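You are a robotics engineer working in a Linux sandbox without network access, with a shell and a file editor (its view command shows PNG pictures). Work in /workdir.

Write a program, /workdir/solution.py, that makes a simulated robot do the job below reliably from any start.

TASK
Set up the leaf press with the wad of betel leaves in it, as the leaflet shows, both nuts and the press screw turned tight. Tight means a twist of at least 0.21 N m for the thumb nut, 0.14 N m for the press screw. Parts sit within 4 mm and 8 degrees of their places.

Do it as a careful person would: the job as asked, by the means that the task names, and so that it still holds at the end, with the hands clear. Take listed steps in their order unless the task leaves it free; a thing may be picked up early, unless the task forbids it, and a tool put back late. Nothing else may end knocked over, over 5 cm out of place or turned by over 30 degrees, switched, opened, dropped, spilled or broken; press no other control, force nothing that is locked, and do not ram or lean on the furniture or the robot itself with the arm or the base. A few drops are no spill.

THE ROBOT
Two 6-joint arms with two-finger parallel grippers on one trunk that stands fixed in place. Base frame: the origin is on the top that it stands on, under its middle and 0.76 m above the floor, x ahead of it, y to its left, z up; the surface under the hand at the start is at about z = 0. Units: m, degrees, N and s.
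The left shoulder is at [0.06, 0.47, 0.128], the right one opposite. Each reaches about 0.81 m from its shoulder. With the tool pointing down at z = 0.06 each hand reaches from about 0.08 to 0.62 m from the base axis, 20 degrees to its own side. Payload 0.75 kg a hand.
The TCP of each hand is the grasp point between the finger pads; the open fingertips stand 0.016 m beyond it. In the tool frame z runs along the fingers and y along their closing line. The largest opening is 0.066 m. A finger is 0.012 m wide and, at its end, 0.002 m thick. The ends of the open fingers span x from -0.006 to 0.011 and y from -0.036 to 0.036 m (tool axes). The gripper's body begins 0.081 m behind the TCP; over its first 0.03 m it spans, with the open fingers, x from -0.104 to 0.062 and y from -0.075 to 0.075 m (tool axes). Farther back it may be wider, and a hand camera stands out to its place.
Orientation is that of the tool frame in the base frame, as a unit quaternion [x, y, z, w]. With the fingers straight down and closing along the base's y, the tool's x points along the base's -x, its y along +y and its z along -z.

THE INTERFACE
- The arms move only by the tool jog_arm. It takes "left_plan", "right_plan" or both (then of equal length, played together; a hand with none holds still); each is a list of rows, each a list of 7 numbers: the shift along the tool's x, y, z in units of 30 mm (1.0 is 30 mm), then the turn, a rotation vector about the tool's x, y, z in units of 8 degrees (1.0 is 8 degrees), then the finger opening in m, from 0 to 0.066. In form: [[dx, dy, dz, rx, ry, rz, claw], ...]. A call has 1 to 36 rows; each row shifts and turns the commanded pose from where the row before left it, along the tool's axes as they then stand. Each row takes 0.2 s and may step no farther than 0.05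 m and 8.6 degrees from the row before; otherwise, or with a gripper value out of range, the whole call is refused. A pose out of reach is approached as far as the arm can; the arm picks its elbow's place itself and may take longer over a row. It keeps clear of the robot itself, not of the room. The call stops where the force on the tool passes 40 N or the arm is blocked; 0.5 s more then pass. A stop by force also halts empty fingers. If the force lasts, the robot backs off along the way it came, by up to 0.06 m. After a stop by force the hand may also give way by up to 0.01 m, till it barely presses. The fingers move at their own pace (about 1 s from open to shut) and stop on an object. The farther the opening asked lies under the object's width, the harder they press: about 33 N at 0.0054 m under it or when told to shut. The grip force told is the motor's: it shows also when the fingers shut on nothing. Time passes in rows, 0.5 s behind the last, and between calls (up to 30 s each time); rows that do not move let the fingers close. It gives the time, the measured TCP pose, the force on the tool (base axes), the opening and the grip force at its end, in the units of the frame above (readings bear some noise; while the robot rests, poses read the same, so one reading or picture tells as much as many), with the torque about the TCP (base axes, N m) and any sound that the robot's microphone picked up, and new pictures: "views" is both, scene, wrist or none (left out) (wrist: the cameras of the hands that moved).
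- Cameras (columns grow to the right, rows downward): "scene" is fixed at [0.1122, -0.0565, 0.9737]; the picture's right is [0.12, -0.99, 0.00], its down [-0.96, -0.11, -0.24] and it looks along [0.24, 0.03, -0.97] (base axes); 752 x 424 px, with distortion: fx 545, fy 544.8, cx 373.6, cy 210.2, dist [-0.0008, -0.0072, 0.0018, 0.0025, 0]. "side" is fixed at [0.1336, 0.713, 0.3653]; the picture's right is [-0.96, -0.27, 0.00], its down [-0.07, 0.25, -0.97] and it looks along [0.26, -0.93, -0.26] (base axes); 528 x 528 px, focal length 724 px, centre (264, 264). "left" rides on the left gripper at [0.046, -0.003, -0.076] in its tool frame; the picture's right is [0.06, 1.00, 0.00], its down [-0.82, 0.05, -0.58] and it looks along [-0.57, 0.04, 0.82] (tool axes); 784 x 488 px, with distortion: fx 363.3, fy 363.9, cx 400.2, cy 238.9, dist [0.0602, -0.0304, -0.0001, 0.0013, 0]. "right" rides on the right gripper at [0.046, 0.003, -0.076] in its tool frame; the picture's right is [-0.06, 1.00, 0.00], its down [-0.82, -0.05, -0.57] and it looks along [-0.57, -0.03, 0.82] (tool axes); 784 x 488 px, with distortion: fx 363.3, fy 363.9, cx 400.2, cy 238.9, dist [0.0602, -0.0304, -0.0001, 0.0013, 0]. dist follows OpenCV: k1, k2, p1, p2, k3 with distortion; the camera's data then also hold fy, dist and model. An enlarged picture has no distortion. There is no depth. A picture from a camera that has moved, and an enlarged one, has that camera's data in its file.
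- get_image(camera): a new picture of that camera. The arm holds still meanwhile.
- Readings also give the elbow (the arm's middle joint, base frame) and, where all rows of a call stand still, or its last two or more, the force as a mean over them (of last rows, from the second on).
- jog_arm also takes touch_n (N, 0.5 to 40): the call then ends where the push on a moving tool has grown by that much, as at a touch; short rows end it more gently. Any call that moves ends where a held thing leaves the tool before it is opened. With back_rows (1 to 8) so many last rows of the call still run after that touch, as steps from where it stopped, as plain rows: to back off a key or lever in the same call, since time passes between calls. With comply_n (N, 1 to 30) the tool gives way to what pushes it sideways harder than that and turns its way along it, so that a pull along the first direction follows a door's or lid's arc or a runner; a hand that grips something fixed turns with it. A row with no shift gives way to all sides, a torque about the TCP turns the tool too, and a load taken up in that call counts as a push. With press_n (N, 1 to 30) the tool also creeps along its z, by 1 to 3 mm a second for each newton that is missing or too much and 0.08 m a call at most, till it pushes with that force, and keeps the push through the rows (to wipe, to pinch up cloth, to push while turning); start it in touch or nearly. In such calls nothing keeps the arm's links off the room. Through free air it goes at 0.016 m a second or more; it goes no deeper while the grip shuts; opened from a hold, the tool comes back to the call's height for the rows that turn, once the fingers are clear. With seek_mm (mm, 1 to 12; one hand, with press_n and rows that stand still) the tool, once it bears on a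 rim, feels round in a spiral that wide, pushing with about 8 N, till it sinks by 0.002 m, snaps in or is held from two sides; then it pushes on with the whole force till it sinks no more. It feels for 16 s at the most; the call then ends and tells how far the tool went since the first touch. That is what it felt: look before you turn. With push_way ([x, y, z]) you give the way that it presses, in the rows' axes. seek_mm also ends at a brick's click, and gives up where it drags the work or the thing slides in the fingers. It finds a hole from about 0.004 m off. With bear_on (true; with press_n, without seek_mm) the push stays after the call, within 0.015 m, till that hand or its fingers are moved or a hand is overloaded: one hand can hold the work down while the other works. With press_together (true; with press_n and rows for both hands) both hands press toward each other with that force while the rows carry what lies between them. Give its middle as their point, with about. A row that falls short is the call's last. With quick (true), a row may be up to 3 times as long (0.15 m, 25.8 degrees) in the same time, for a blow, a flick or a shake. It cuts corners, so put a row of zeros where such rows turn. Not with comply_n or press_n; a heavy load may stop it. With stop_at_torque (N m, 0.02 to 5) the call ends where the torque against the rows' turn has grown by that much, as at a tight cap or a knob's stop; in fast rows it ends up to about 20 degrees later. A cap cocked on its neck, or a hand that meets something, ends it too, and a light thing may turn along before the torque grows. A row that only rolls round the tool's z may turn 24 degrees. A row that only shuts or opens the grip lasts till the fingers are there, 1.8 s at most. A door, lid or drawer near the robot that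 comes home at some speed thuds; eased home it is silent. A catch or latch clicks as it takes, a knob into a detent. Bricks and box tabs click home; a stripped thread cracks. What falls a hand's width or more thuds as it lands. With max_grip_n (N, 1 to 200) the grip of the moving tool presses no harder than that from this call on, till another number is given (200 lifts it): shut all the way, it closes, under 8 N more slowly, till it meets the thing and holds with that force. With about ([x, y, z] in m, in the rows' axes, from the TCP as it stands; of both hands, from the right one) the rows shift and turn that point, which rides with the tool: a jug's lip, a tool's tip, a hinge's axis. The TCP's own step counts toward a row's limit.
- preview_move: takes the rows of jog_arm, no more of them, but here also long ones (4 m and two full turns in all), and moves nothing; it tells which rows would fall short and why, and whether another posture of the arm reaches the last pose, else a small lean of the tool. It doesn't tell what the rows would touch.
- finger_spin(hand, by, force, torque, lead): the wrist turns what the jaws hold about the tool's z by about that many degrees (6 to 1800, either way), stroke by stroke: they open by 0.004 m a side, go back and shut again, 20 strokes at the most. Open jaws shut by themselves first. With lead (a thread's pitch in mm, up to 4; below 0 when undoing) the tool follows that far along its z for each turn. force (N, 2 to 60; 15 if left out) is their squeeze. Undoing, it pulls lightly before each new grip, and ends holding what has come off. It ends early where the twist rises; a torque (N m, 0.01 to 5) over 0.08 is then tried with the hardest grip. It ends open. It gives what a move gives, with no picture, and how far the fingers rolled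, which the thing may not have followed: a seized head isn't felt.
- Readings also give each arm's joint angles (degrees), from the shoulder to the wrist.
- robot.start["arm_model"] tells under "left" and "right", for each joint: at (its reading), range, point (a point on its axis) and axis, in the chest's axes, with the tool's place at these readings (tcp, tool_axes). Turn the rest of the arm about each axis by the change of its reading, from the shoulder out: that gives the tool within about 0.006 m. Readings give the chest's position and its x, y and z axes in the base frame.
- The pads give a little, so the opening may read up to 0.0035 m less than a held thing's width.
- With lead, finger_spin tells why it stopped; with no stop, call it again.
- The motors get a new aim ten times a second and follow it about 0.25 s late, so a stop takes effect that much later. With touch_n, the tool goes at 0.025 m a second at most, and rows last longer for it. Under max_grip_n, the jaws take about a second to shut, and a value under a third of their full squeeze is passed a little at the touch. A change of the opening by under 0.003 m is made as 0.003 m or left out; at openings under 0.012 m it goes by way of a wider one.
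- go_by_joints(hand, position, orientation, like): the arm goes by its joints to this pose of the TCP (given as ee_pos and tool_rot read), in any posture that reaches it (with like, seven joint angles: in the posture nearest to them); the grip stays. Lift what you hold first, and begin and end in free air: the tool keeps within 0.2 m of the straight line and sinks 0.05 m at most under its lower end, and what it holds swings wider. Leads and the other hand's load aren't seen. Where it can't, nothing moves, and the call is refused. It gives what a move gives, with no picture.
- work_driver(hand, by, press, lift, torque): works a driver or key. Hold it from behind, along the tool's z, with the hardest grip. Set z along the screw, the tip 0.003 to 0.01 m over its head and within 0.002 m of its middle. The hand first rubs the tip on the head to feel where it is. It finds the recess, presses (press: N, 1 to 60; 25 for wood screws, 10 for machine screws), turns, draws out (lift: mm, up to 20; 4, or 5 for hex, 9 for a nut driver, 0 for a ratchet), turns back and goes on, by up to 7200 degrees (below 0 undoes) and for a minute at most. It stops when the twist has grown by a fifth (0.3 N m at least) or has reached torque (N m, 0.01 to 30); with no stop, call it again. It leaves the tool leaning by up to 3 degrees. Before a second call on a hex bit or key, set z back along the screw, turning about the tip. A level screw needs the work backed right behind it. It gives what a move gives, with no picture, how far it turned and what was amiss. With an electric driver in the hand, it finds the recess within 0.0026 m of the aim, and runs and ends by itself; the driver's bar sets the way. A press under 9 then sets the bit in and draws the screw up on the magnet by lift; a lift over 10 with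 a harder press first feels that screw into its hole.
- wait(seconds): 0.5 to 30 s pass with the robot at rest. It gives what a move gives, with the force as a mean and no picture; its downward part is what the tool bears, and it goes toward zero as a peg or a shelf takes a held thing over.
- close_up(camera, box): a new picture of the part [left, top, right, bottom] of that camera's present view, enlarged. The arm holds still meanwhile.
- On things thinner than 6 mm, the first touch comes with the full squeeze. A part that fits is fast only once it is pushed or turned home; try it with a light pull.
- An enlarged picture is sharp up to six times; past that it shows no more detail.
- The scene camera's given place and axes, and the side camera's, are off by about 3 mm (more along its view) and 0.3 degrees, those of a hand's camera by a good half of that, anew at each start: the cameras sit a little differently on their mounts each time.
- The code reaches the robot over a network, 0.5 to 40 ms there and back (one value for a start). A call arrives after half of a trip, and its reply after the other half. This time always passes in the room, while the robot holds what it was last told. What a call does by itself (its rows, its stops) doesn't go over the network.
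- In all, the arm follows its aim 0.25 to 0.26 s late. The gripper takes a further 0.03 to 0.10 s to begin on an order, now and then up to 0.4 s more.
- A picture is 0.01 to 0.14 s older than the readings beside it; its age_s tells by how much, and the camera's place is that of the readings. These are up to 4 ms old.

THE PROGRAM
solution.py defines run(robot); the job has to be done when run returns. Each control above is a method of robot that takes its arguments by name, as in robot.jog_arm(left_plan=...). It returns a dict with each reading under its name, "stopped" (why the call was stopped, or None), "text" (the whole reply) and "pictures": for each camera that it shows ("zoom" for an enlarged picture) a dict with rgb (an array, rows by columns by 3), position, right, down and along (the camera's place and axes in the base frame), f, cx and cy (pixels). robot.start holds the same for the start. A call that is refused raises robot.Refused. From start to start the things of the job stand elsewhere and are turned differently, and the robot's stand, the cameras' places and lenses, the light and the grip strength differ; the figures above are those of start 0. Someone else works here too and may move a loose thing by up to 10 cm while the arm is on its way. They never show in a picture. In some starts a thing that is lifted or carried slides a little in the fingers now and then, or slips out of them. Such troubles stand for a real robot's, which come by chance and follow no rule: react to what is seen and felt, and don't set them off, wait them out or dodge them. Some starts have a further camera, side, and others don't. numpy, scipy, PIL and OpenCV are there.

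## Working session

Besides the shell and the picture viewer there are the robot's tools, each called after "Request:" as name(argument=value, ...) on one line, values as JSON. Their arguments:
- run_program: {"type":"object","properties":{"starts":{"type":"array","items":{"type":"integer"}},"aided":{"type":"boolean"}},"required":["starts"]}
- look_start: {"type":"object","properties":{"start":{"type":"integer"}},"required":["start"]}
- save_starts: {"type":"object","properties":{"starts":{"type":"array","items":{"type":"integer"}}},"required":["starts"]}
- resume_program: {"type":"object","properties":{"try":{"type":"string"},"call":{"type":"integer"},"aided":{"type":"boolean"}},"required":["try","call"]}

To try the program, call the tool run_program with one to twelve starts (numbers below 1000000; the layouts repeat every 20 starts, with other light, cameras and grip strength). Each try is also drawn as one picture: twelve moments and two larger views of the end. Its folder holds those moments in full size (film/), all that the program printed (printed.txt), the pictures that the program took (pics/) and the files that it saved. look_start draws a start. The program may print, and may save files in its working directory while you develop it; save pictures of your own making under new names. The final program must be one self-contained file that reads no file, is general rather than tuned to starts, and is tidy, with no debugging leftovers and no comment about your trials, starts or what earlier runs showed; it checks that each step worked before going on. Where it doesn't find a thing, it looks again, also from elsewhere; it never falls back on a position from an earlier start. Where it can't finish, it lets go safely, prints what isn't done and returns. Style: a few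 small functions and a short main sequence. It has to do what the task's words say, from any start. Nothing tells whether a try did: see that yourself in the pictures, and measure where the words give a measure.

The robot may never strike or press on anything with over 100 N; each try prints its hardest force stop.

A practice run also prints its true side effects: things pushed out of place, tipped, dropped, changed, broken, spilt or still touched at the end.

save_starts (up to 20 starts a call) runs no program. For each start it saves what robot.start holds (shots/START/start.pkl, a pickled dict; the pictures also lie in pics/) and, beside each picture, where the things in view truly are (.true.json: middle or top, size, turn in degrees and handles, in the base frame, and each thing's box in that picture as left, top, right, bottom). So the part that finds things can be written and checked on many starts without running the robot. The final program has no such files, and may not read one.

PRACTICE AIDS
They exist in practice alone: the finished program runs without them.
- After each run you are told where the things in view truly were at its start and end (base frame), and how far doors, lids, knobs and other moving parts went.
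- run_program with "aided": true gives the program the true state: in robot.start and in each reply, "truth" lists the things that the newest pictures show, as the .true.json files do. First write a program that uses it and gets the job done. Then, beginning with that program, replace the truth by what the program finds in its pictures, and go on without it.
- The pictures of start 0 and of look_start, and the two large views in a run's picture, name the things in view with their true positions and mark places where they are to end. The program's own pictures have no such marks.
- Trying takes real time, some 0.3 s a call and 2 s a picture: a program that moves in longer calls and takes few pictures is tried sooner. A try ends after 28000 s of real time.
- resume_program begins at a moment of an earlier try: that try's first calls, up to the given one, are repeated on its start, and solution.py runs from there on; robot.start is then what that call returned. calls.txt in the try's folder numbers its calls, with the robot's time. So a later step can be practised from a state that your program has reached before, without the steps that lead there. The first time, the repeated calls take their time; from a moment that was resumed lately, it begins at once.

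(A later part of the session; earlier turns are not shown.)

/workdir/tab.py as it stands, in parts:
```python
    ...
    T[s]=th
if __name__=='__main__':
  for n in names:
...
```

Request:
run_program(starts=[3], aided=true)

```text
start 3: the program ran to its end; ended at 0 s after 6 calls; force stops 0; side effects: none; picture: runs/002_start3/film.png
truly, at the start (base frame, m): leaf press frame middle [0.301, -0.004, 0.072], turned -87.0 degrees; juice beaker middle [0.169, 0.159, 0.034], turned -13.0 degrees; strainer basket middle [0.29, 0.196, 0.033], turned -89.0 degrees; betel leaf wad middle [0.381, 0.227, 0.017], turned -175.0 degrees; piston middle [0.421, 0.168, 0.03], turned -72.0 degrees; crossbar middle [0.235, -0.216, 0.025], turned 0.0 degrees; thumb nut middle [0.263, -0.126, 0.008], turned 175.0 degrees; thumb nut middle [0.437, -0.183, 0.015], turned -162.0 degrees; press screw middle [0.351, -0.145, 0.029], turned 126.0 degrees; strainer board middle [0.315, 0.196, 0.004], turned -89.0 degrees; crossbar board middle [0.305, -0.188, 0.017], turned -90.0 degrees; steel cup of fennel seeds middle [0.33, -0.3, 0.02], turned -90.0 degrees; fresh betel leaf middle [0.347, 0.366, 0.005], its own corners [[0.309, 0.405, 0.005], [0.295, 0.356, 0.006], [0.352, 0.34, 0.005], [0.366, 0.387, 0.004]], 100% lying open; steel cup of rock sugar middle [0.42, -0.305, 0.02], turned -90.0 degrees; fresh betel leaf middle [0.271, 0.405, 0.005], its own corners [[0.247, 0.348, 0.004], [0.305, 0.354, 0.005], [0.275, 0.47, 0.004], [0.271, 0.47, 0.004]], 100% lying open; leaflet middle [0.595, -0.076, 0.133], turned -92.0 degrees
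truly, at the end (base frame, m): leaf press frame middle [0.301, -0.004, 0.072], turned -87.0 degrees; juice beaker middle [0.169, 0.159, 0.034], turned -13.0 degrees; strainer basket middle [0.29, 0.196, 0.033], turned -89.0 degrees; betel leaf wad middle [0.381, 0.227, 0.017], turned -175.0 degrees; piston middle [0.421, 0.168, 0.03], turned -72.0 degrees; crossbar middle [0.235, -0.216, 0.025], turned 0.0 degrees; thumb nut middle [0.263, -0.126, 0.008], turned 175.0 degrees; thumb nut middle [0.437, -0.183, 0.015], turned -162.0 degrees; press screw middle [0.351, -0.145, 0.029], turned 126.0 degrees; strainer board middle [0.315, 0.196, 0.004], turned -89.0 degrees; crossbar board middle [0.305, -0.188, 0.017], turned -90.0 degrees; steel cup of fennel seeds middle [0.33, -0.3, 0.02], turned -90.0 degrees; fresh betel leaf middle [0.347, 0.366, 0.005], its own corners [[0.309, 0.405, 0.005], [0.295, 0.356, 0.006], [0.352, 0.34, 0.005], [0.366, 0.387, 0.004]], 100% lying open; steel cup of rock sugar middle [0.42, -0.305, 0.02], turned -90.0 degrees; fresh betel leaf middle [0.271, 0.405, 0.005], its own corners [[0.247, 0.348, 0.004], [0.305, 0.354, 0.005], [0.275, 0.47, 0.004], [0.271, 0.47, 0.004]], 100% lying open; leaflet middle [0.595, -0.076, 0.133], turned -92.0 degrees
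['Refused', 'start']
lf_all {'position': array([0.3502, 0.1789, 0.9724]), 'right': array([-0.8807,  0.4737,  0.    ]), 'down': array([ 0.4612,  0.8574, -0.2281]), 'along': array([-0.1081, -0.2009, -0.9736]), 'f': 774.7, 'cx': 552.3, 'cy': 115.4, 'age_s': 0.072, 'rgb': (421, 752, 3)} 1.42 times; it has an f, cx and cy of its own ['stopped', 'text', '1.42 times; it has an f, cx and cy of its own', 'truth', 'pictures']
lf_a {'position': array([0.3502, 0.1789, 0.9724]), 'right': array([-0.8807,  0.4737,  0.    ]), 'down': array([ 0.4612,  0.8574, -0.2281]), 'along': array([-0.1081, -0.2009, -0.9736]), 'f': 1749.0, 'cx': 1163.1, 'cy': 260.4, 'age_s': 0.086, 'rgb': (421, 752, 3)} 3.21 times; it has an f, cx and cy of its own ['stopped', 'text', '3.21 times; it has an f, cx and cy of its own', 'truth', 'pictures']
lf_b {'position': array([0.3502, 0.1789, 0.9724]), 'right': array([-0.8807,  0.4737,  0.    ]), 'down': array([ 0.4612,  0.8574, -0.2281]), 'along': array([-0.1081, -0.2009, -0.9736]), 'f': 1901.9, 'cx': 1125.6, 'cy': -33.4, 'age_s': 0.089, 'rgb': (421, 752, 3)} 3.49 times; it has an f, cx and cy of its own ['stopped', 'text', '3.49 times; it has an f, cx and cy of its own', 'truth', 'pictures']
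lf_c {'position': array([0.3502, 0.1789, 0.9724]), 'right': array([-0.8807,  0.4737,  0.    ]), 'down': array([ 0.4612,  0.8574, -0.2281]), 'along': array([-0.1081, -0.2009, -0.9736]), 'f': 1903.2, 'cx': 1020.6, 'cy': -314.0, 'age_s': 0.083, 'rgb': (421, 752, 3)} 3.50 times; it has an f, cx and cy of its own ['stopped', 'text', '3.50 times; it has an f, cx and cy of its own', 'truth', 'pictures']
parts {'position': array([0.3502, 0.1789, 0.9724]), 'right': array([-0.8807,  0.4737,  0.    ]), 'down': array([ 0.4612,  0.8574, -0.2281]), 'along': array([-0.1081, -0.2009, -0.9736]), 'f': 1520.6, 'cx': 526.4, 'cy': 393.2, 'age_s': 0.076, 'rgb': (421, 752, 3)} 2.79 times; it has an f, cx and cy of its own ['stopped', 'text', '2.79 times; it has an f, cx and cy of its own', 'truth', 'pictures']
frame {'position': array([0.3502, 0.1789, 0.9724]), 'right': array([-0.8807,  0.4737,  0.    ]), 'down': array([ 0.4612,  0.8574, -0.2281]), 'along': array([-0.1081, -0.2009, -0.9736]), 'f': 2286.0, 'cx': 475.3, 'cy': 211.2, 'age_s': 0.093, 'rgb': (421, 752, 3)} 4.20 times; it has an f, cx and cy of its own ['stopped', 'text', '4.20 times; it has an f, cx and cy of its own', 'truth', 'pictures']
```

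```bash
cd /workdir; ls runs/*; python3 -c "
import cv2,numpy as np
d='runs/002_start3/'
import glob
print(glob.glob(d+'**/*',recursive=True))
ims=[cv2.imread(d+n+'.png') for n in ['lf_a','lf_b','lf_c','parts','frame','lf_all']]
cv2.imwrite('v/a.png',np.vstack([np.hstack(ims[i:i+2]) for i in (0,2,4)]))
"
```

```text
calls.txt
film
film.png
frame.png
lf_a.png
lf_all.png
lf_b.png
lf_c.png
parts.png
pics
printed.txt
solution.py
['runs/002_start3/film', 'runs/002_start3/lf_a.png', 'runs/002_start3/calls.txt', 'runs/002_start3/solution.py', 'runs/002_start3/frame.png', 'runs/002_start3/parts.png', 'runs/002_start3/printed.txt', 'runs/002_start3/lf_b.png', 'runs/002_start3/lf_all.png', 'runs/002_start3/pics', 'runs/002_start3/lf_c.png', 'runs/002_start3/film.png', 'runs/002_start3/film/01_0s.png', 'runs/002_start3/film/11_0s.png', 'runs/002_start3/film/09_0s.png', 'runs/002_start3/film/03_0s.png', 'runs/002_start3/film/06_0s.png', 'runs/002_start3/film/02_0s.png', 'runs/002_start3/film/00_0s.png', 'runs/002_start3/film/04_0s.png', 'runs/002_start3/film/10_0s.png', 'runs/002_start3/film/08_0s.png', 'runs/002_start3/film/07_0s.png', 'runs/002_start3/film/05_0s.png', 'runs/002_start3/pics/004_zoom.png', 'runs/002_start3/pics/000_scene.png', 'runs/002_start3/pics/003_zoom.json', 'runs/002_start3/pics/005_zoom.png', 'runs/002_start3/pics/000_left.json', 'runs/002_start3/pics/000_left.png', 'runs/002_start3/pics/002_zoom.json', 'runs/002_start3/pics/000_scene.json', 'runs/002_start3/pics/000_right.png', 'runs/002_start3/pics/001_zoom.png', 'runs/002_start3/pics/001_zoom.json', 'runs/002_start3/pics/006_zoom.json', 'runs/002_start3/pics/006_zoom.png', 'runs/002_start3/pics/004_zoom.json', 'runs/002_start3/pics/000_side.json', 'runs/002_start3/pics/003_zoom.png', 'runs/002_start3/pics/002_zoom.png',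 'runs/002_start3/pics/005_zoom.json', 'runs/002_start3/pics/000_right.json', 'runs/002_start3/pics/000_side.png']
```

View /workdir/v/a.png

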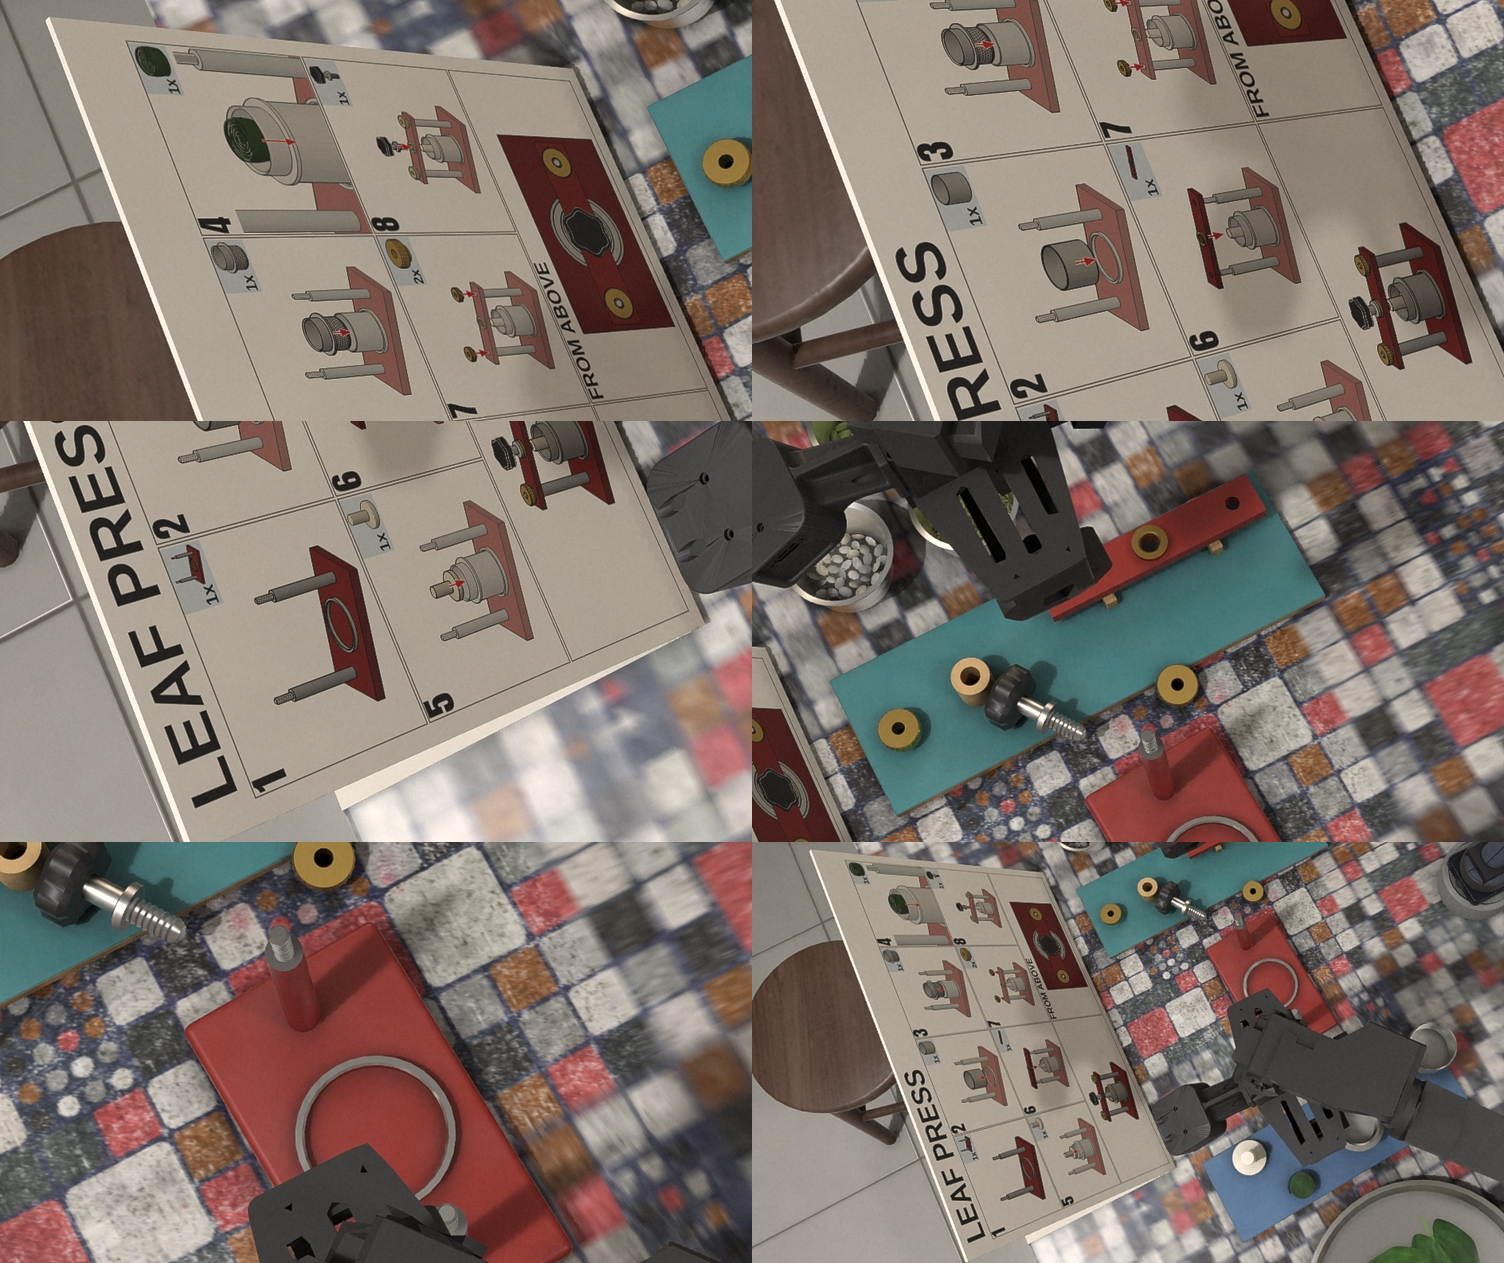

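```bash
cd /workdir; cat > solution.py <<'E'
import numpy as np, cv2, pickle
def run(robot):
    out={}
    def cu(cam, P, half, name):
        c=robot.start['pictures'][cam]
        d=np.array(P)-c['position']; z=d@c['along']
        u=c['cx']+c['f']*(d@c['right'])/z; v=c['cy']+c['f']*(d@c['down'])/z
        h=c['f']*half/z
        try:
            r = robot.close_up(camera=cam, box=[int(u-h),int(v-h),int(u+h),int(v+h)])
        except robot.Refused as e:
            print(name,e); return
        p = r['pictures']['zoom']; out[name]=p
        print(name, r['text'])
        cv2.imwrite(name+'.png', p['rgb'][:,:,::-1])
    T={t['name']:t for t in robot.start['truth']}
    print(robot.start['truth'])
    for n,h in [('leaf press frame',.09),('juice beaker',.04),('strainer basket',.04),('piston',.035),('betel leaf wad',.03),('press screw',.05),('crossbar',.09),('thumb nut',.03)]:
        if n in T: cu('side',T[n]['centre'],h,'side_'+n.replace(' ','_'))
    c=T['leaf press frame']['centre']
    cu('side',[c[0],c[1],.125],.045,'side_top')
    pickle.dump(out,open('out.pkl','wb'))
E
python3 -c "
import cv2,numpy as np
ims=[cv2.resize(cv2.imread(f'shots/{s}/pics/000_side.png'),(380,380),interpolation=cv2.INTER_AREA) for s in range(20)]
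cv2.imwrite('v/a.png',np.vstack([np.hstack(ims[i:i+5]) for i in (0,5,10,15)]))
"
```

```text
(no output)
```

View /workdir/v/a.png

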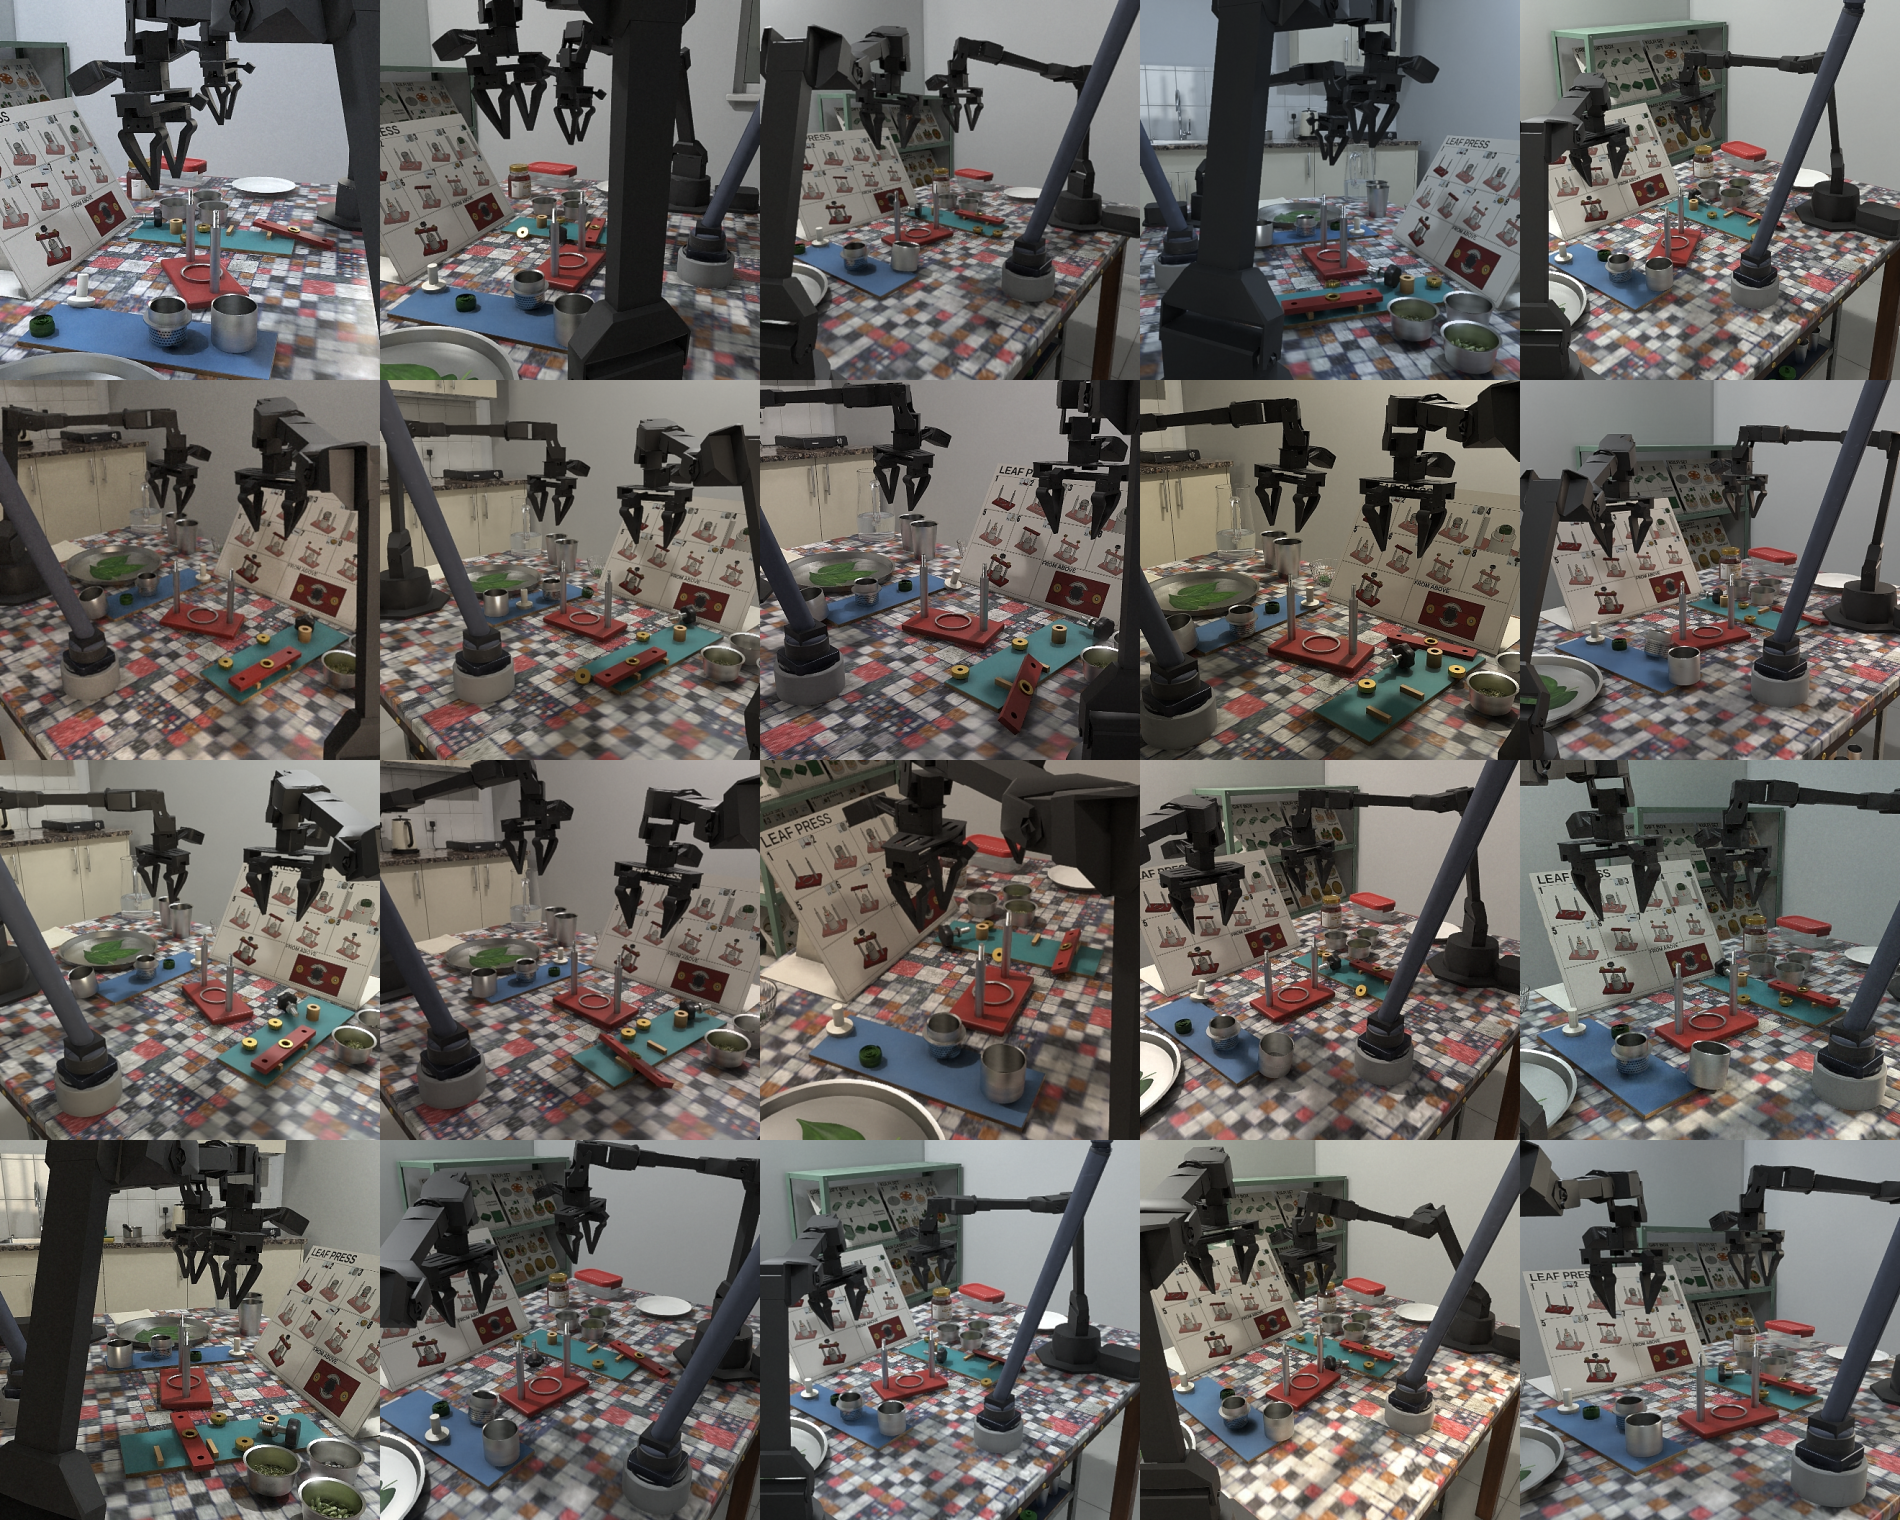

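Request:
run_program(starts=[0,8], aided=true)

```text
start 0: the program ran to its end; ended at 1 s after 9 calls; force stops 0; side effects: none; picture: runs/003_start0/film.png
truly, at the start (base frame, m): leaf press frame middle [0.325, -0.035, 0.072], turned -57.0 degrees; juice beaker middle [0.239, 0.132, 0.034], turned 110.0 degrees; strainer basket middle [0.321, 0.15, 0.033], turned -89.0 degrees; betel leaf wad middle [0.485, 0.178, 0.017], turned 10.0 degrees; piston middle [0.474, 0.084, 0.027], turned 63.0 degrees; crossbar middle [0.201, -0.274, 0.019], turned 168.0 degrees; thumb nut middle [0.378, -0.257, 0.015], turned 36.0 degrees; thumb nut middle [0.393, -0.191, 0.015], turned -28.0 degrees; press screw middle [0.5, -0.254, 0.029], turned 112.0 degrees; strainer board middle [0.346, 0.15, 0.004], turned -89.0 degrees; crossbar board middle [0.355, -0.238, 0.017], turned -90.0 degrees; steel cup of fennel seeds middle [0.38, -0.35, 0.02], turned -90.0 degrees; steel cup of rock sugar middle [0.47, -0.355, 0.02], turned -90.0 degrees; fresh betel leaf middle [0.397, 0.316, 0.005], its own corners [[0.359, 0.355, 0.005], [0.345, 0.306, 0.006], [0.402, 0.29, 0.005], [0.416, 0.337, 0.004]], 100% lying open; fresh betel leaf middle [0.321, 0.355, 0.005], its own corners [[0.297, 0.298, 0.004], [0.355, 0.304, 0.005], [0.324, 0.42, 0.004], [0.321, 0.42, 0.004]], 100% lying open; steel cup of cardamom pods middle [0.415, -0.435, 0.02], turned -90.0 degrees
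truly, at the end (base frame, m): leaf press frame middle [0.325, -0.035, 0.072], turned -57.0 degrees; juice beaker middle [0.239, 0.132, 0.034], turned 110.0 degrees; strainer basket middle [0.321, 0.15, 0.033], turned -89.0 degrees; betel leaf wad middle [0.485, 0.178, 0.017], turned 10.0 degrees; piston middle [0.474, 0.084, 0.027], turned 63.0 degrees; crossbar middle [0.201, -0.274, 0.019], turned 168.0 degrees; thumb nut middle [0.378, -0.257, 0.015], turned 36.0 degrees; thumb nut middle [0.393, -0.191, 0.015], turned -28.0 degrees; press screw middle [0.5, -0.254, 0.029], turned 112.0 degrees; strainer board middle [0.346, 0.15, 0.004], turned -89.0 degrees; crossbar board middle [0.355, -0.238, 0.017], turned -90.0 degrees; steel cup of fennel seeds middle [0.38, -0.35, 0.02], turned -90.0 degrees; steel cup of rock sugar middle [0.47, -0.355, 0.02], turned -90.0 degrees; fresh betel leaf middle [0.397, 0.316, 0.005], its own corners [[0.359, 0.355, 0.005], [0.345, 0.306, 0.006], [0.402, 0.29, 0.005], [0.416, 0.337, 0.004]], 100% lying open; fresh betel leaf middle [0.321, 0.355, 0.005], its own corners [[0.297, 0.298, 0.004], [0.355, 0.304, 0.005], [0.324, 0.42, 0.004], [0.321, 0.42, 0.004]], 100% lying open; steel cup of cardamom pods middle [0.415, -0.435, 0.02], turned -90.0 degrees
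.056]}, {'name': 'crossbar', 'centre': [0.201, -0.274, 0.019], 'size': [0.16, 0.03, 0.014], 'yaw': 168.0, 'tilt': 9, 'foot_top_z': [0.0, 0.038]}, {'name': 'thumb nut', 'centre': [0.378, -0.257, 0.015], 'size': [0.028, 0.028, 0.014], 'yaw': 36.0, 'tilt': 0, 'foot_top_z': [0.008, 0.022]}, {'name': 'thumb nut', 'centre': [0.393, -0.191, 0.015], 'size': [0.028, 0.028, 0.014], 'yaw': -28.0, 'tilt': 0, 'foot_top_z': [0.008, 0.022]}, {'name': 'press screw', 'centre': [0.5, -0.254, 0.029], 'size': [0.042, 0.042, 0.062], 'yaw': 112.0, 'tilt': 90, 'foot_top_z': [0.001, 0.057]}, {'name': 'strainer board', 'centre': [0.346, 0.15, 0.004], 'size': [0.105, 0.32, 0.008], 'yaw': -89.0, 'tilt': 0, 'foot_top_z': [0.0, 0.008]}, {'name': 'crossbar board', 'centre': [0.355, -0.238, 0.017], 'size': [0.105, 0.32, 0.034], 'yaw': -90.0, 'tilt': 0, 'foot_top_z': [0.0, 0.034]}, {'name': 'steel cup of fennel seeds', 'centre': [0.38, -0.35, 0.02], 'size': [0.074, 0.072, 0.04], 'yaw': -90.0, 'tilt': 0, 'foot_top_z': [0.0, 0.04]}, {'name': 'steel cup of rock sugar', 'centre': [0.47, -0.355, 0.02], 'size': [0.074, 0.072, 0.04], 'yaw': -90.0, 'tilt': 0, 'foot_top_z': [0.0, 0.04]}, {'name': 'fresh betel leaf', 'centre': [0.397, 0.316, 0.005], 'corners': [[0.453, 0.306, 0.004], [0.369, 0.357, 0.004], [0.327, 0.336, 0.005], [0.402, 0.29, 0.005]], 'top_z': 0.006, 'own_corners': [[0.359, 0.355, 0.005], [0.345, 0.306, 0.006], [0.402, 0.29, 0.005], [0.416, 0.337, 0.004]], 'lies_open': 1.0}, {'name': 'fresh betel leaf', 'centre': [0.321, 0.355, 0.005], 'corners': [[0.36, 0.316, 0.004], [0.324, 0.42, 0.004], [0.292, 0.365, 0.005], [0.321, 0.275, 0.004]], 'top_z': 0.006, 'own_corners': [[0.297, 0.298, 0.004], [0.355, 0.304, 0.005], [0.324, 0.42, 0.004], [0.321, 0.42, 0.004]], 'lies_open': 1.0}, {'name': 'steel cup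 of cardamom pods', 'centre': [0.415, -0.435, 0.02], 'size': [0.074, 0.072, 0.04], 'yaw': -90.0, 'tilt': 0, 'foot_top_z': [0.0, 0.04]}]
side_leaf_press_frame 3.32 times; it has an f, cx and cy of its own
side_juice_beaker 5.93 times; it has an f, cx and cy of its own
side_strainer_basket 6.00 times; it has an f, cx and cy of its own
side_piston 7.88 times; it has an f, cx and cy of its own
side_betel_leaf_wad 8.25 times; it has an f, cx and cy of its own
side_press_screw 7.88 times; it has an f, cx and cy of its own
side_crossbar 4.12 times; it has an f, cx and cy of its own
side_thumb_nut 12.00 times; it has an f, cx and cy of its own
side_top 6.52 times; it has an f, cx and cy of its own

start 8: the program ran to its end; ended at 0 s after 9 calls; force stops 0; side effects: none; picture: runs/003_start8/film.png
truly, at the start (base frame, m): leaf press frame middle [0.29, 0.0, 0.072], turned -76.0 degrees; juice beaker middle [0.133, 0.204, 0.032], turned 126.0 degrees; strainer basket middle [0.245, 0.164, 0.033], turned 103.0 degrees; betel leaf wad middle [0.355, 0.2, 0.017], turned -90.0 degrees; piston middle [0.432, 0.161, 0.03], turned 83.0 degrees; crossbar middle [0.427, -0.144, 0.015], turned -79.0 degrees; thumb nut middle [0.363, -0.228, 0.015], turned -89.0 degrees; thumb nut middle [0.232, -0.146, 0.015], turned -179.0 degrees; press screw middle [0.31, -0.143, 0.029], turned 178.0 degrees; crossbar board middle [0.299, -0.177, 0.017], turned -93.0 degrees; strainer board middle [0.305, 0.2, 0.004], turned -90.0 degrees; steel cup of fennel seeds middle [0.33, -0.3, 0.02], turned -90.0 degrees; steel cup of rock sugar middle [0.42, -0.305, 0.02], turned -90.0 degrees; leaflet middle [0.588, -0.038, 0.133], turned -92.0 degrees; steel cup of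 cardamom pods middle [0.365, -0.385, 0.02], turned -90.0 degrees; fresh betel leaf middle [0.347, 0.366, 0.005], its own corners [[0.309, 0.405, 0.005], [0.295, 0.356, 0.006], [0.352, 0.34, 0.005], [0.366, 0.387, 0.004]], 100% lying open
truly, at the end (base frame, m): leaf press frame middle [0.29, 0.0, 0.072], turned -76.0 degrees; juice beaker middle [0.133, 0.204, 0.032], turned 126.0 degrees; strainer basket middle [0.245, 0.164, 0.033], turned 103.0 degrees; betel leaf wad middle [0.355, 0.2, 0.017], turned -90.0 degrees; piston middle [0.432, 0.161, 0.03], turned 83.0 degrees; crossbar middle [0.427, -0.144, 0.015], turned -79.0 degrees; thumb nut middle [0.363, -0.228, 0.015], turned -89.0 degrees; thumb nut middle [0.232, -0.146, 0.015], turned -179.0 degrees; press screw middle [0.31, -0.143, 0.029], turned 178.0 degrees; crossbar board middle [0.299, -0.177, 0.017], turned -93.0 degrees; strainer board middle [0.305, 0.2, 0.004], turned -90.0 degrees; steel cup of fennel seeds middle [0.33, -0.3, 0.02], turned -90.0 degrees; steel cup of rock sugar middle [0.42, -0.305, 0.02], turned -90.0 degrees; leaflet middle [0.588, -0.038, 0.133], turned -92.0 degrees; steel cup of cardamom pods middle [0.365, -0.385, 0.02], turned -90.0 degrees; fresh betel leaf middle [0.347, 0.366, 0.005], its own corners [[0.309, 0.405, 0.005], [0.295, 0.356, 0.006], [0.352, 0.34, 0.005], [0.366, 0.387, 0.004]], 100% lying open
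': 0, 'foot_top_z': [0.008, 0.026]}, {'name': 'piston', 'centre': [0.432, 0.161, 0.03], 'size': [0.041, 0.041, 0.044], 'yaw': 83.0, 'tilt': 0, 'foot_top_z': [0.008, 0.053]}, {'name': 'crossbar', 'centre': [0.427, -0.144, 0.015], 'size': [0.16, 0.03, 0.014], 'yaw': -79.0, 'tilt': 0, 'foot_top_z': [0.008, 0.022]}, {'name': 'thumb nut', 'centre': [0.363, -0.228, 0.015], 'size': [0.028, 0.028, 0.014], 'yaw': -89.0, 'tilt': 0, 'foot_top_z': [0.008, 0.022]}, {'name': 'thumb nut', 'centre': [0.232, -0.146, 0.015], 'size': [0.028, 0.028, 0.014], 'yaw': -179.0, 'tilt': 0, 'foot_top_z': [0.008, 0.022]}, {'name': 'press screw', 'centre': [0.31, -0.143, 0.029], 'size': [0.042, 0.042, 0.062], 'yaw': 178.0, 'tilt': 90, 'foot_top_z': [0.008, 0.05]}, {'name': 'crossbar board', 'centre': [0.299, -0.177, 0.017], 'size': [0.105, 0.32, 0.034], 'yaw': -93.0, 'tilt': 0, 'foot_top_z': [0.0, 0.034]}, {'name': 'strainer board', 'centre': [0.305, 0.2, 0.004], 'size': [0.105, 0.32, 0.008], 'yaw': -90.0, 'tilt': 0, 'foot_top_z': [0.0, 0.008]}, {'name': 'steel cup of fennel seeds', 'centre': [0.33, -0.3, 0.02], 'size': [0.074, 0.072, 0.04], 'yaw': -90.0, 'tilt': 0, 'foot_top_z': [0.0, 0.04]}, {'name': 'steel cup of rock sugar', 'centre': [0.42, -0.305, 0.02], 'size': [0.074, 0.072, 0.04], 'yaw': -90.0, 'tilt': 0, 'foot_top_z': [0.0, 0.04]}, {'name': 'leaflet', 'centre': [0.588, -0.038, 0.133], 'size': [0.42, 0.193, 0.265], 'yaw': -92.0, 'tilt': 0, 'foot_top_z': [0.0, 0.265]}, {'name': 'steel cup of cardamom pods', 'centre': [0.365, -0.385, 0.02], 'size': [0.074, 0.072, 0.04], 'yaw': -90.0, 'tilt': 0, 'foot_top_z': [0.0, 0.04]}, {'name': 'fresh betel leaf', 'centre': [0.347, 0.366, 0.005], 'corners': [[0.403, 0.355, 0.004], [0.319, 0.407, 0.004], [0.277, 0.386, 0.005], [0.352, 0.34, 0.005]], 'top_z':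 0.006, 'own_corners': [[0.309, 0.405, 0.005], [0.295, 0.356, 0.006], [0.352, 0.34, 0.005], [0.366, 0.387, 0.004]], 'lies_open': 1.0}]
side_leaf_press_frame 3.69 times; it has an f, cx and cy of its own
side_juice_beaker 8.52 times; it has an f, cx and cy of its own
side_strainer_basket 9.10 times; it has an f, cx and cy of its own
side_piston 11.73 times; it has an f, cx and cy of its own
side_betel_leaf_wad 13.54 times; it has an f, cx and cy of its own
side_press_screw 6.14 times; it has an f, cx and cy of its own
side_crossbar 3.80 times; it has an f, cx and cy of its own
side_thumb_nut 9.60 times; it has an f, cx and cy of its own
side_top 7.23 times; it has an f, cx and cy of its own
```

```bash
cd /workdir; cat > mont.py <<'E'
import cv2,numpy as np,sys
def mont(files,cols,out='v/a.png',w=None,label=False):
    ims=[cv2.imread(f) if isinstance(f,str) else f for f in files]
    if w: ims=[cv2.resize(i,(w,int(i.shape[0]*w/i.shape[1])),interpolation=cv2.INTER_AREA) for i in ims]
    H=max(i.shape[0] for i in ims);W=max(i.shape[1] for i in ims)
    rows=(len(ims)+cols-1)//cols
    M=np.zeros((rows*H,cols*W,3),np.uint8)
    for k,i in enumerate(ims):
        i=i.copy()
        if label and isinstance(files[k],str): cv2.putText(i,files[k].split('/')[-1][:-4],(4,14),0,.5,(0,255,255),1)
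        M[k//cols*H:k//cols*H+i.shape[0],k%cols*W:k%cols*W+i.shape[1]]=i
    cv2.imwrite(out,M)
if __name__=='__main__':
    mont(sys.argv[3:],int(sys.argv[1]),w=int(sys.argv[2]) or None,label=True)
E
a=runs/003_start0/side_; b=runs/003_start8/side_; python3 mont.py 3 0 ${a}juice_beaker.png ${a}strainer_basket.png ${a}piston.png ${a}betel_leaf_wad.png ${b}leaf_press_frame.png ${b}press_screw.png ${b}crossbar.png ${b}thumb_nut.png ${a}top.png
```

```text
(no output)
```

View /workdir/v/a.png

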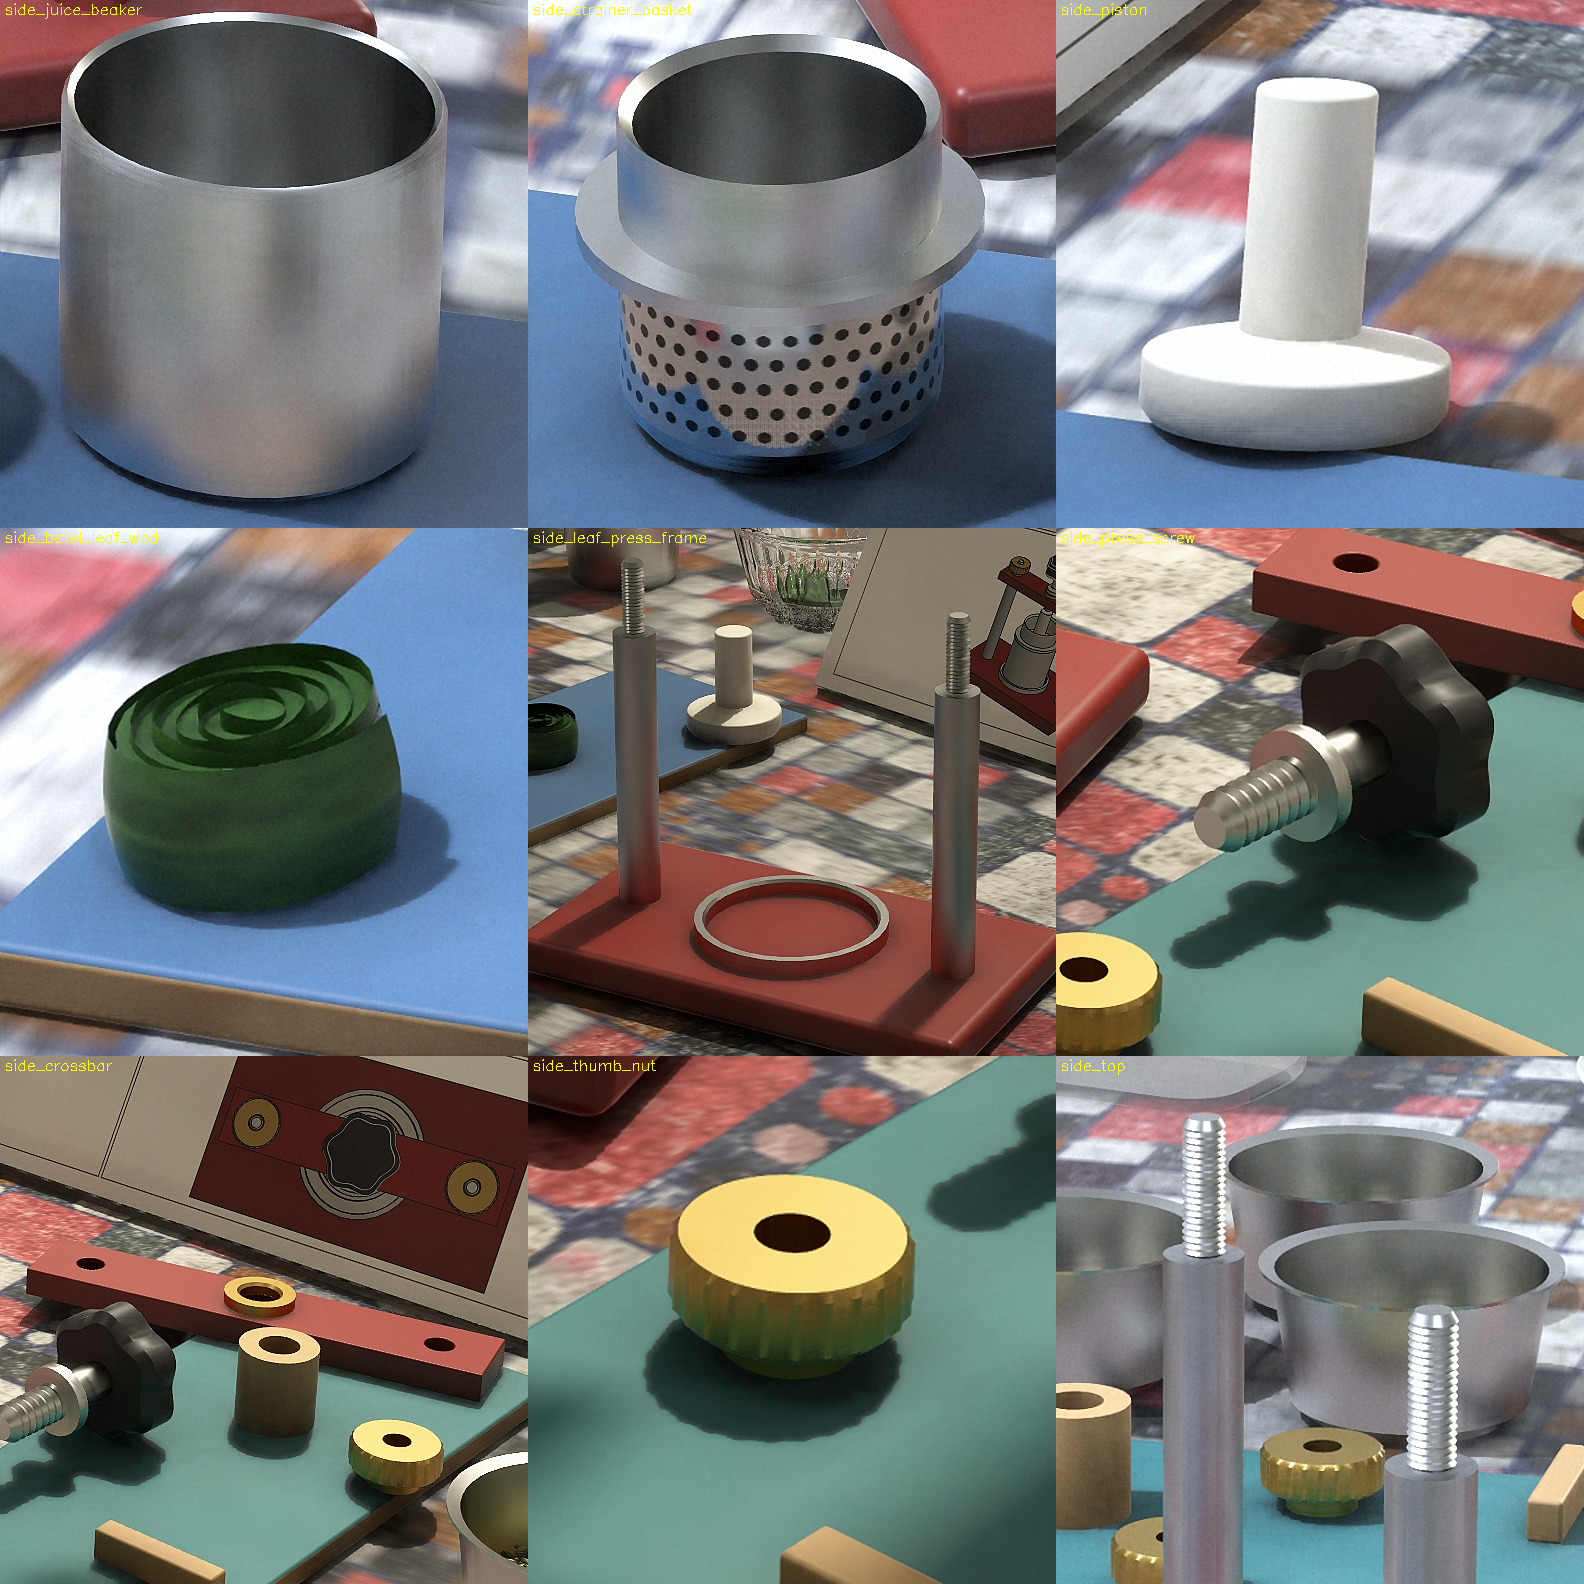

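```bash
cd /workdir; cat > solution.py <<'E'
import numpy as np, cv2, pickle
from scipy.spatial.transform import Rotation as Ro
LOG=[]
def run(robot):
    st={'r':robot.start}
    def rec(tag,r):
        d=dict(r); d['tag']=tag; LOG.append(d)
        if 'left_ee_pos' in r: st['r']=r
        return r
    rec('start',robot.start)
    def pose(h):
        r=st['r']; return np.array(r[h+'_ee_pos']),Ro.from_quat(r[h+'_tool_rot'])
    cmd={h:pose(h) for h in ('left','right')}
    def go(h,p,R=None,w=.066,views=None,hold=0,step=.03):
        p0,R0=cmd[h]; p=np.array(p,float); R=R or R0
        rv=(R0.inv()*R).as_rotvec()
        n=max(1,int(np.ceil(max(np.linalg.norm(p-p0)/step,np.degrees(np.linalg.norm(rv))/8))))
        rows=[]
        for i in range(n):
            Ri=R0*Ro.from_rotvec(rv*i/n)
            rows.append(list(Ri.inv().apply((p-p0)/n)/.03)+list(np.degrees(rv/n)/8)+[w])
        rows+=[[0]*6+[w]]*hold
        kw={h+'_plan':rows}
        if views: kw['views']=views
        r=robot.jog_arm(**kw); r['cmd']=(h,p,R.as_quat()); rec('go',r); cmd[h]=(p,R)
        q,Q=pose(h)
        print(h,np.round(p*1000,1),'err',np.round((q-p)*1000,1),np.round(np.degrees((Q*R.inv()).as_rotvec()),1),r[h+'_ft_force'],r[h+'_moment'],r['clock'],r['stopped'],file=F)
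        return r
    F=open('log.txt','w')
    D=Ro.from_quat([0,1,0,0])
    Z=lambda a:Ro.from_euler('z',a,degrees=True)
    r=go('left',[.25,.42,.27],D); print(r['text'],file=F)
    go('right',[.25,-.45,.27],D)
    rec('scene',robot.get_image(camera='scene'))
    c=robot.start['pictures']['scene']
    def box(P,half):
        d=np.array(P)-c['position']; z=d@c['along']
        u=c['cx']+c['f']*(d@c['right'])/z; v=c['cy']+c['f']*(d@c['down'])/z
        h=c['f']*half/z
        return [int(max(0,u-h*1.77)),int(max(0,v-h)),int(min(752,u+h*1.77)),int(min(424,v+h))]
    for P in ([.2,.18,0],[.4,.18,0],[.2,-.18,0],[.4,-.18,0],[.2,0,0],[.4,0,0]):
        rec('zoom',robot.close_up(camera='scene',box=box(P,.14)))
    h='right'
    go(h,[.25,-.22,.2],D,views='wrist')
    for i in range(3): go(h,cmd[h][0])
    for d in ([.002,0,0],)*4+([-.002,0,0],)*5+([0,.002,0],)*4+([0,-.002,0],)*5+([0,0,.002],)*4+([0,0,-.002],)*5:
        go(h,cmd[h][0]+d)
    go(h,[.35,-.22,.15],D,views='wrist')
    go(h,[.35,-.22,.08],D,views='wrist')
    go(h,[.25,-.22,.08],D,views='wrist')
    go(h,[.25,-.22,.08],Z(60)*D,views='wrist')
    go(h,[.25,-.22,.08],Z(-60)*D,views='wrist')
    go(h,[.25,-.22,.22],Z(0)*D,views='wrist')
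    go(h,[.30,-.03,.2],Z(0)*D,views='wrist')
    go(h,[.30,-.03,.2],Z(45)*D,views='wrist')
    go(h,[.30,-.03,.2],Z(90)*D,views='wrist')
    go(h,[.30,-.03,.2],Z(0)*D,w=0.03,hold=4,views='wrist')
    go(h,[.30,-.03,.2],Z(0)*D,w=0.0,hold=4,views='wrist')
    go(h,[.25,-.45,.27],D)
    h='left'
    go(h,[.15,.15,.2],D,views='wrist')
    go(h,[.25,.15,.2],D,views='wrist')
    go(h,[.35,.15,.2],D,views='wrist')
    go(h,[.32,.15,.1],D,views='wrist')
    go(h,[.24,.13,.1],D,views='wrist')
    go(h,[.24,.13,.1],Z(-90)*D,views='wrist')
    rec('side',robot.get_image(camera='side'))
    go(h,[.3,.0,.2],Z(-45)*D,views='wrist')
    go(h,[.3,.0,.2],Z(-16)*D,views='wrist')
    rec('side',robot.get_image(camera='side'))
    go(h,[.3,.0,.2],Z(-106)*D,views='wrist')
    rec('side',robot.get_image(camera='side'))
    pickle.dump(LOG,open('log.pkl','wb')); F.close()
E
```

```text
(no output)
```

Request:
run_program(starts=[0])

```text
start 0: the program ran to its end; ended at 74 s after 64 calls; force stops 0; side effects: none; picture: runs/004_start0/film.png
truly, at the start (base frame, m): leaf press frame middle [0.325, -0.035, 0.072], turned -57.0 degrees; juice beaker middle [0.239, 0.132, 0.034], turned 110.0 degrees; strainer basket middle [0.321, 0.15, 0.033], turned -89.0 degrees; betel leaf wad middle [0.485, 0.178, 0.017], turned 10.0 degrees; piston middle [0.474, 0.084, 0.027], turned 63.0 degrees; crossbar middle [0.201, -0.274, 0.019], turned 168.0 degrees; thumb nut middle [0.378, -0.257, 0.015], turned 36.0 degrees; thumb nut middle [0.393, -0.191, 0.015], turned -28.0 degrees; press screw middle [0.5, -0.254, 0.029], turned 112.0 degrees; strainer board middle [0.346, 0.15, 0.004], turned -89.0 degrees; crossbar board middle [0.355, -0.238, 0.017], turned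 -90.0 degrees; steel cup of fennel seeds middle [0.38, -0.35, 0.02], turned -90.0 degrees; steel cup of rock sugar middle [0.47, -0.355, 0.02], turned -90.0 degrees; fresh betel leaf middle [0.397, 0.316, 0.005], its own corners [[0.359, 0.355, 0.005], [0.345, 0.306, 0.006], [0.402, 0.29, 0.005], [0.416, 0.337, 0.004]], 100% lying open; fresh betel leaf middle [0.321, 0.355, 0.005], its own corners [[0.297, 0.298, 0.004], [0.355, 0.304, 0.005], [0.324, 0.42, 0.004], [0.321, 0.42, 0.004]], 100% lying open; steel cup of cardamom pods middle [0.415, -0.435, 0.02], turned -90.0 degrees
truly, at the end (base frame, m): leaf press frame middle [0.325, -0.035, 0.072], turned -57.0 degrees; juice beaker middle [0.239, 0.132, 0.034], turned 110.0 degrees; strainer basket middle [0.321, 0.15, 0.033], turned -89.0 degrees; betel leaf wad middle [0.485, 0.178, 0.017], turned 10.0 degrees; piston middle [0.474, 0.084, 0.027], turned 63.0 degrees; crossbar middle [0.201, -0.274, 0.019], turned 168.0 degrees; thumb nut middle [0.378, -0.257, 0.015], turned 36.0 degrees; thumb nut middle [0.393, -0.191, 0.015], turned -28.0 degrees; press screw middle [0.5, -0.254, 0.029], turned 112.0 degrees; strainer board middle [0.346, 0.15, 0.004], turned -89.0 degrees; steel cup of fennel seeds middle [0.38, -0.35, 0.02], turned -90.0 degrees; steel cup of cardamom pods middle [0.415, -0.435, 0.02], turned -90.0 degrees; crossbar board middle [0.355, -0.238, 0.017], turned -90.0 degrees; side plate middle [0.31, -0.635, 0.01], turned -90.0 degrees; steel cup of rock sugar middle [0.47, -0.355, 0.02], turned -90.0 degrees; leaflet middle [0.647, -0.117, 0.133], turned -91.0 degrees
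```

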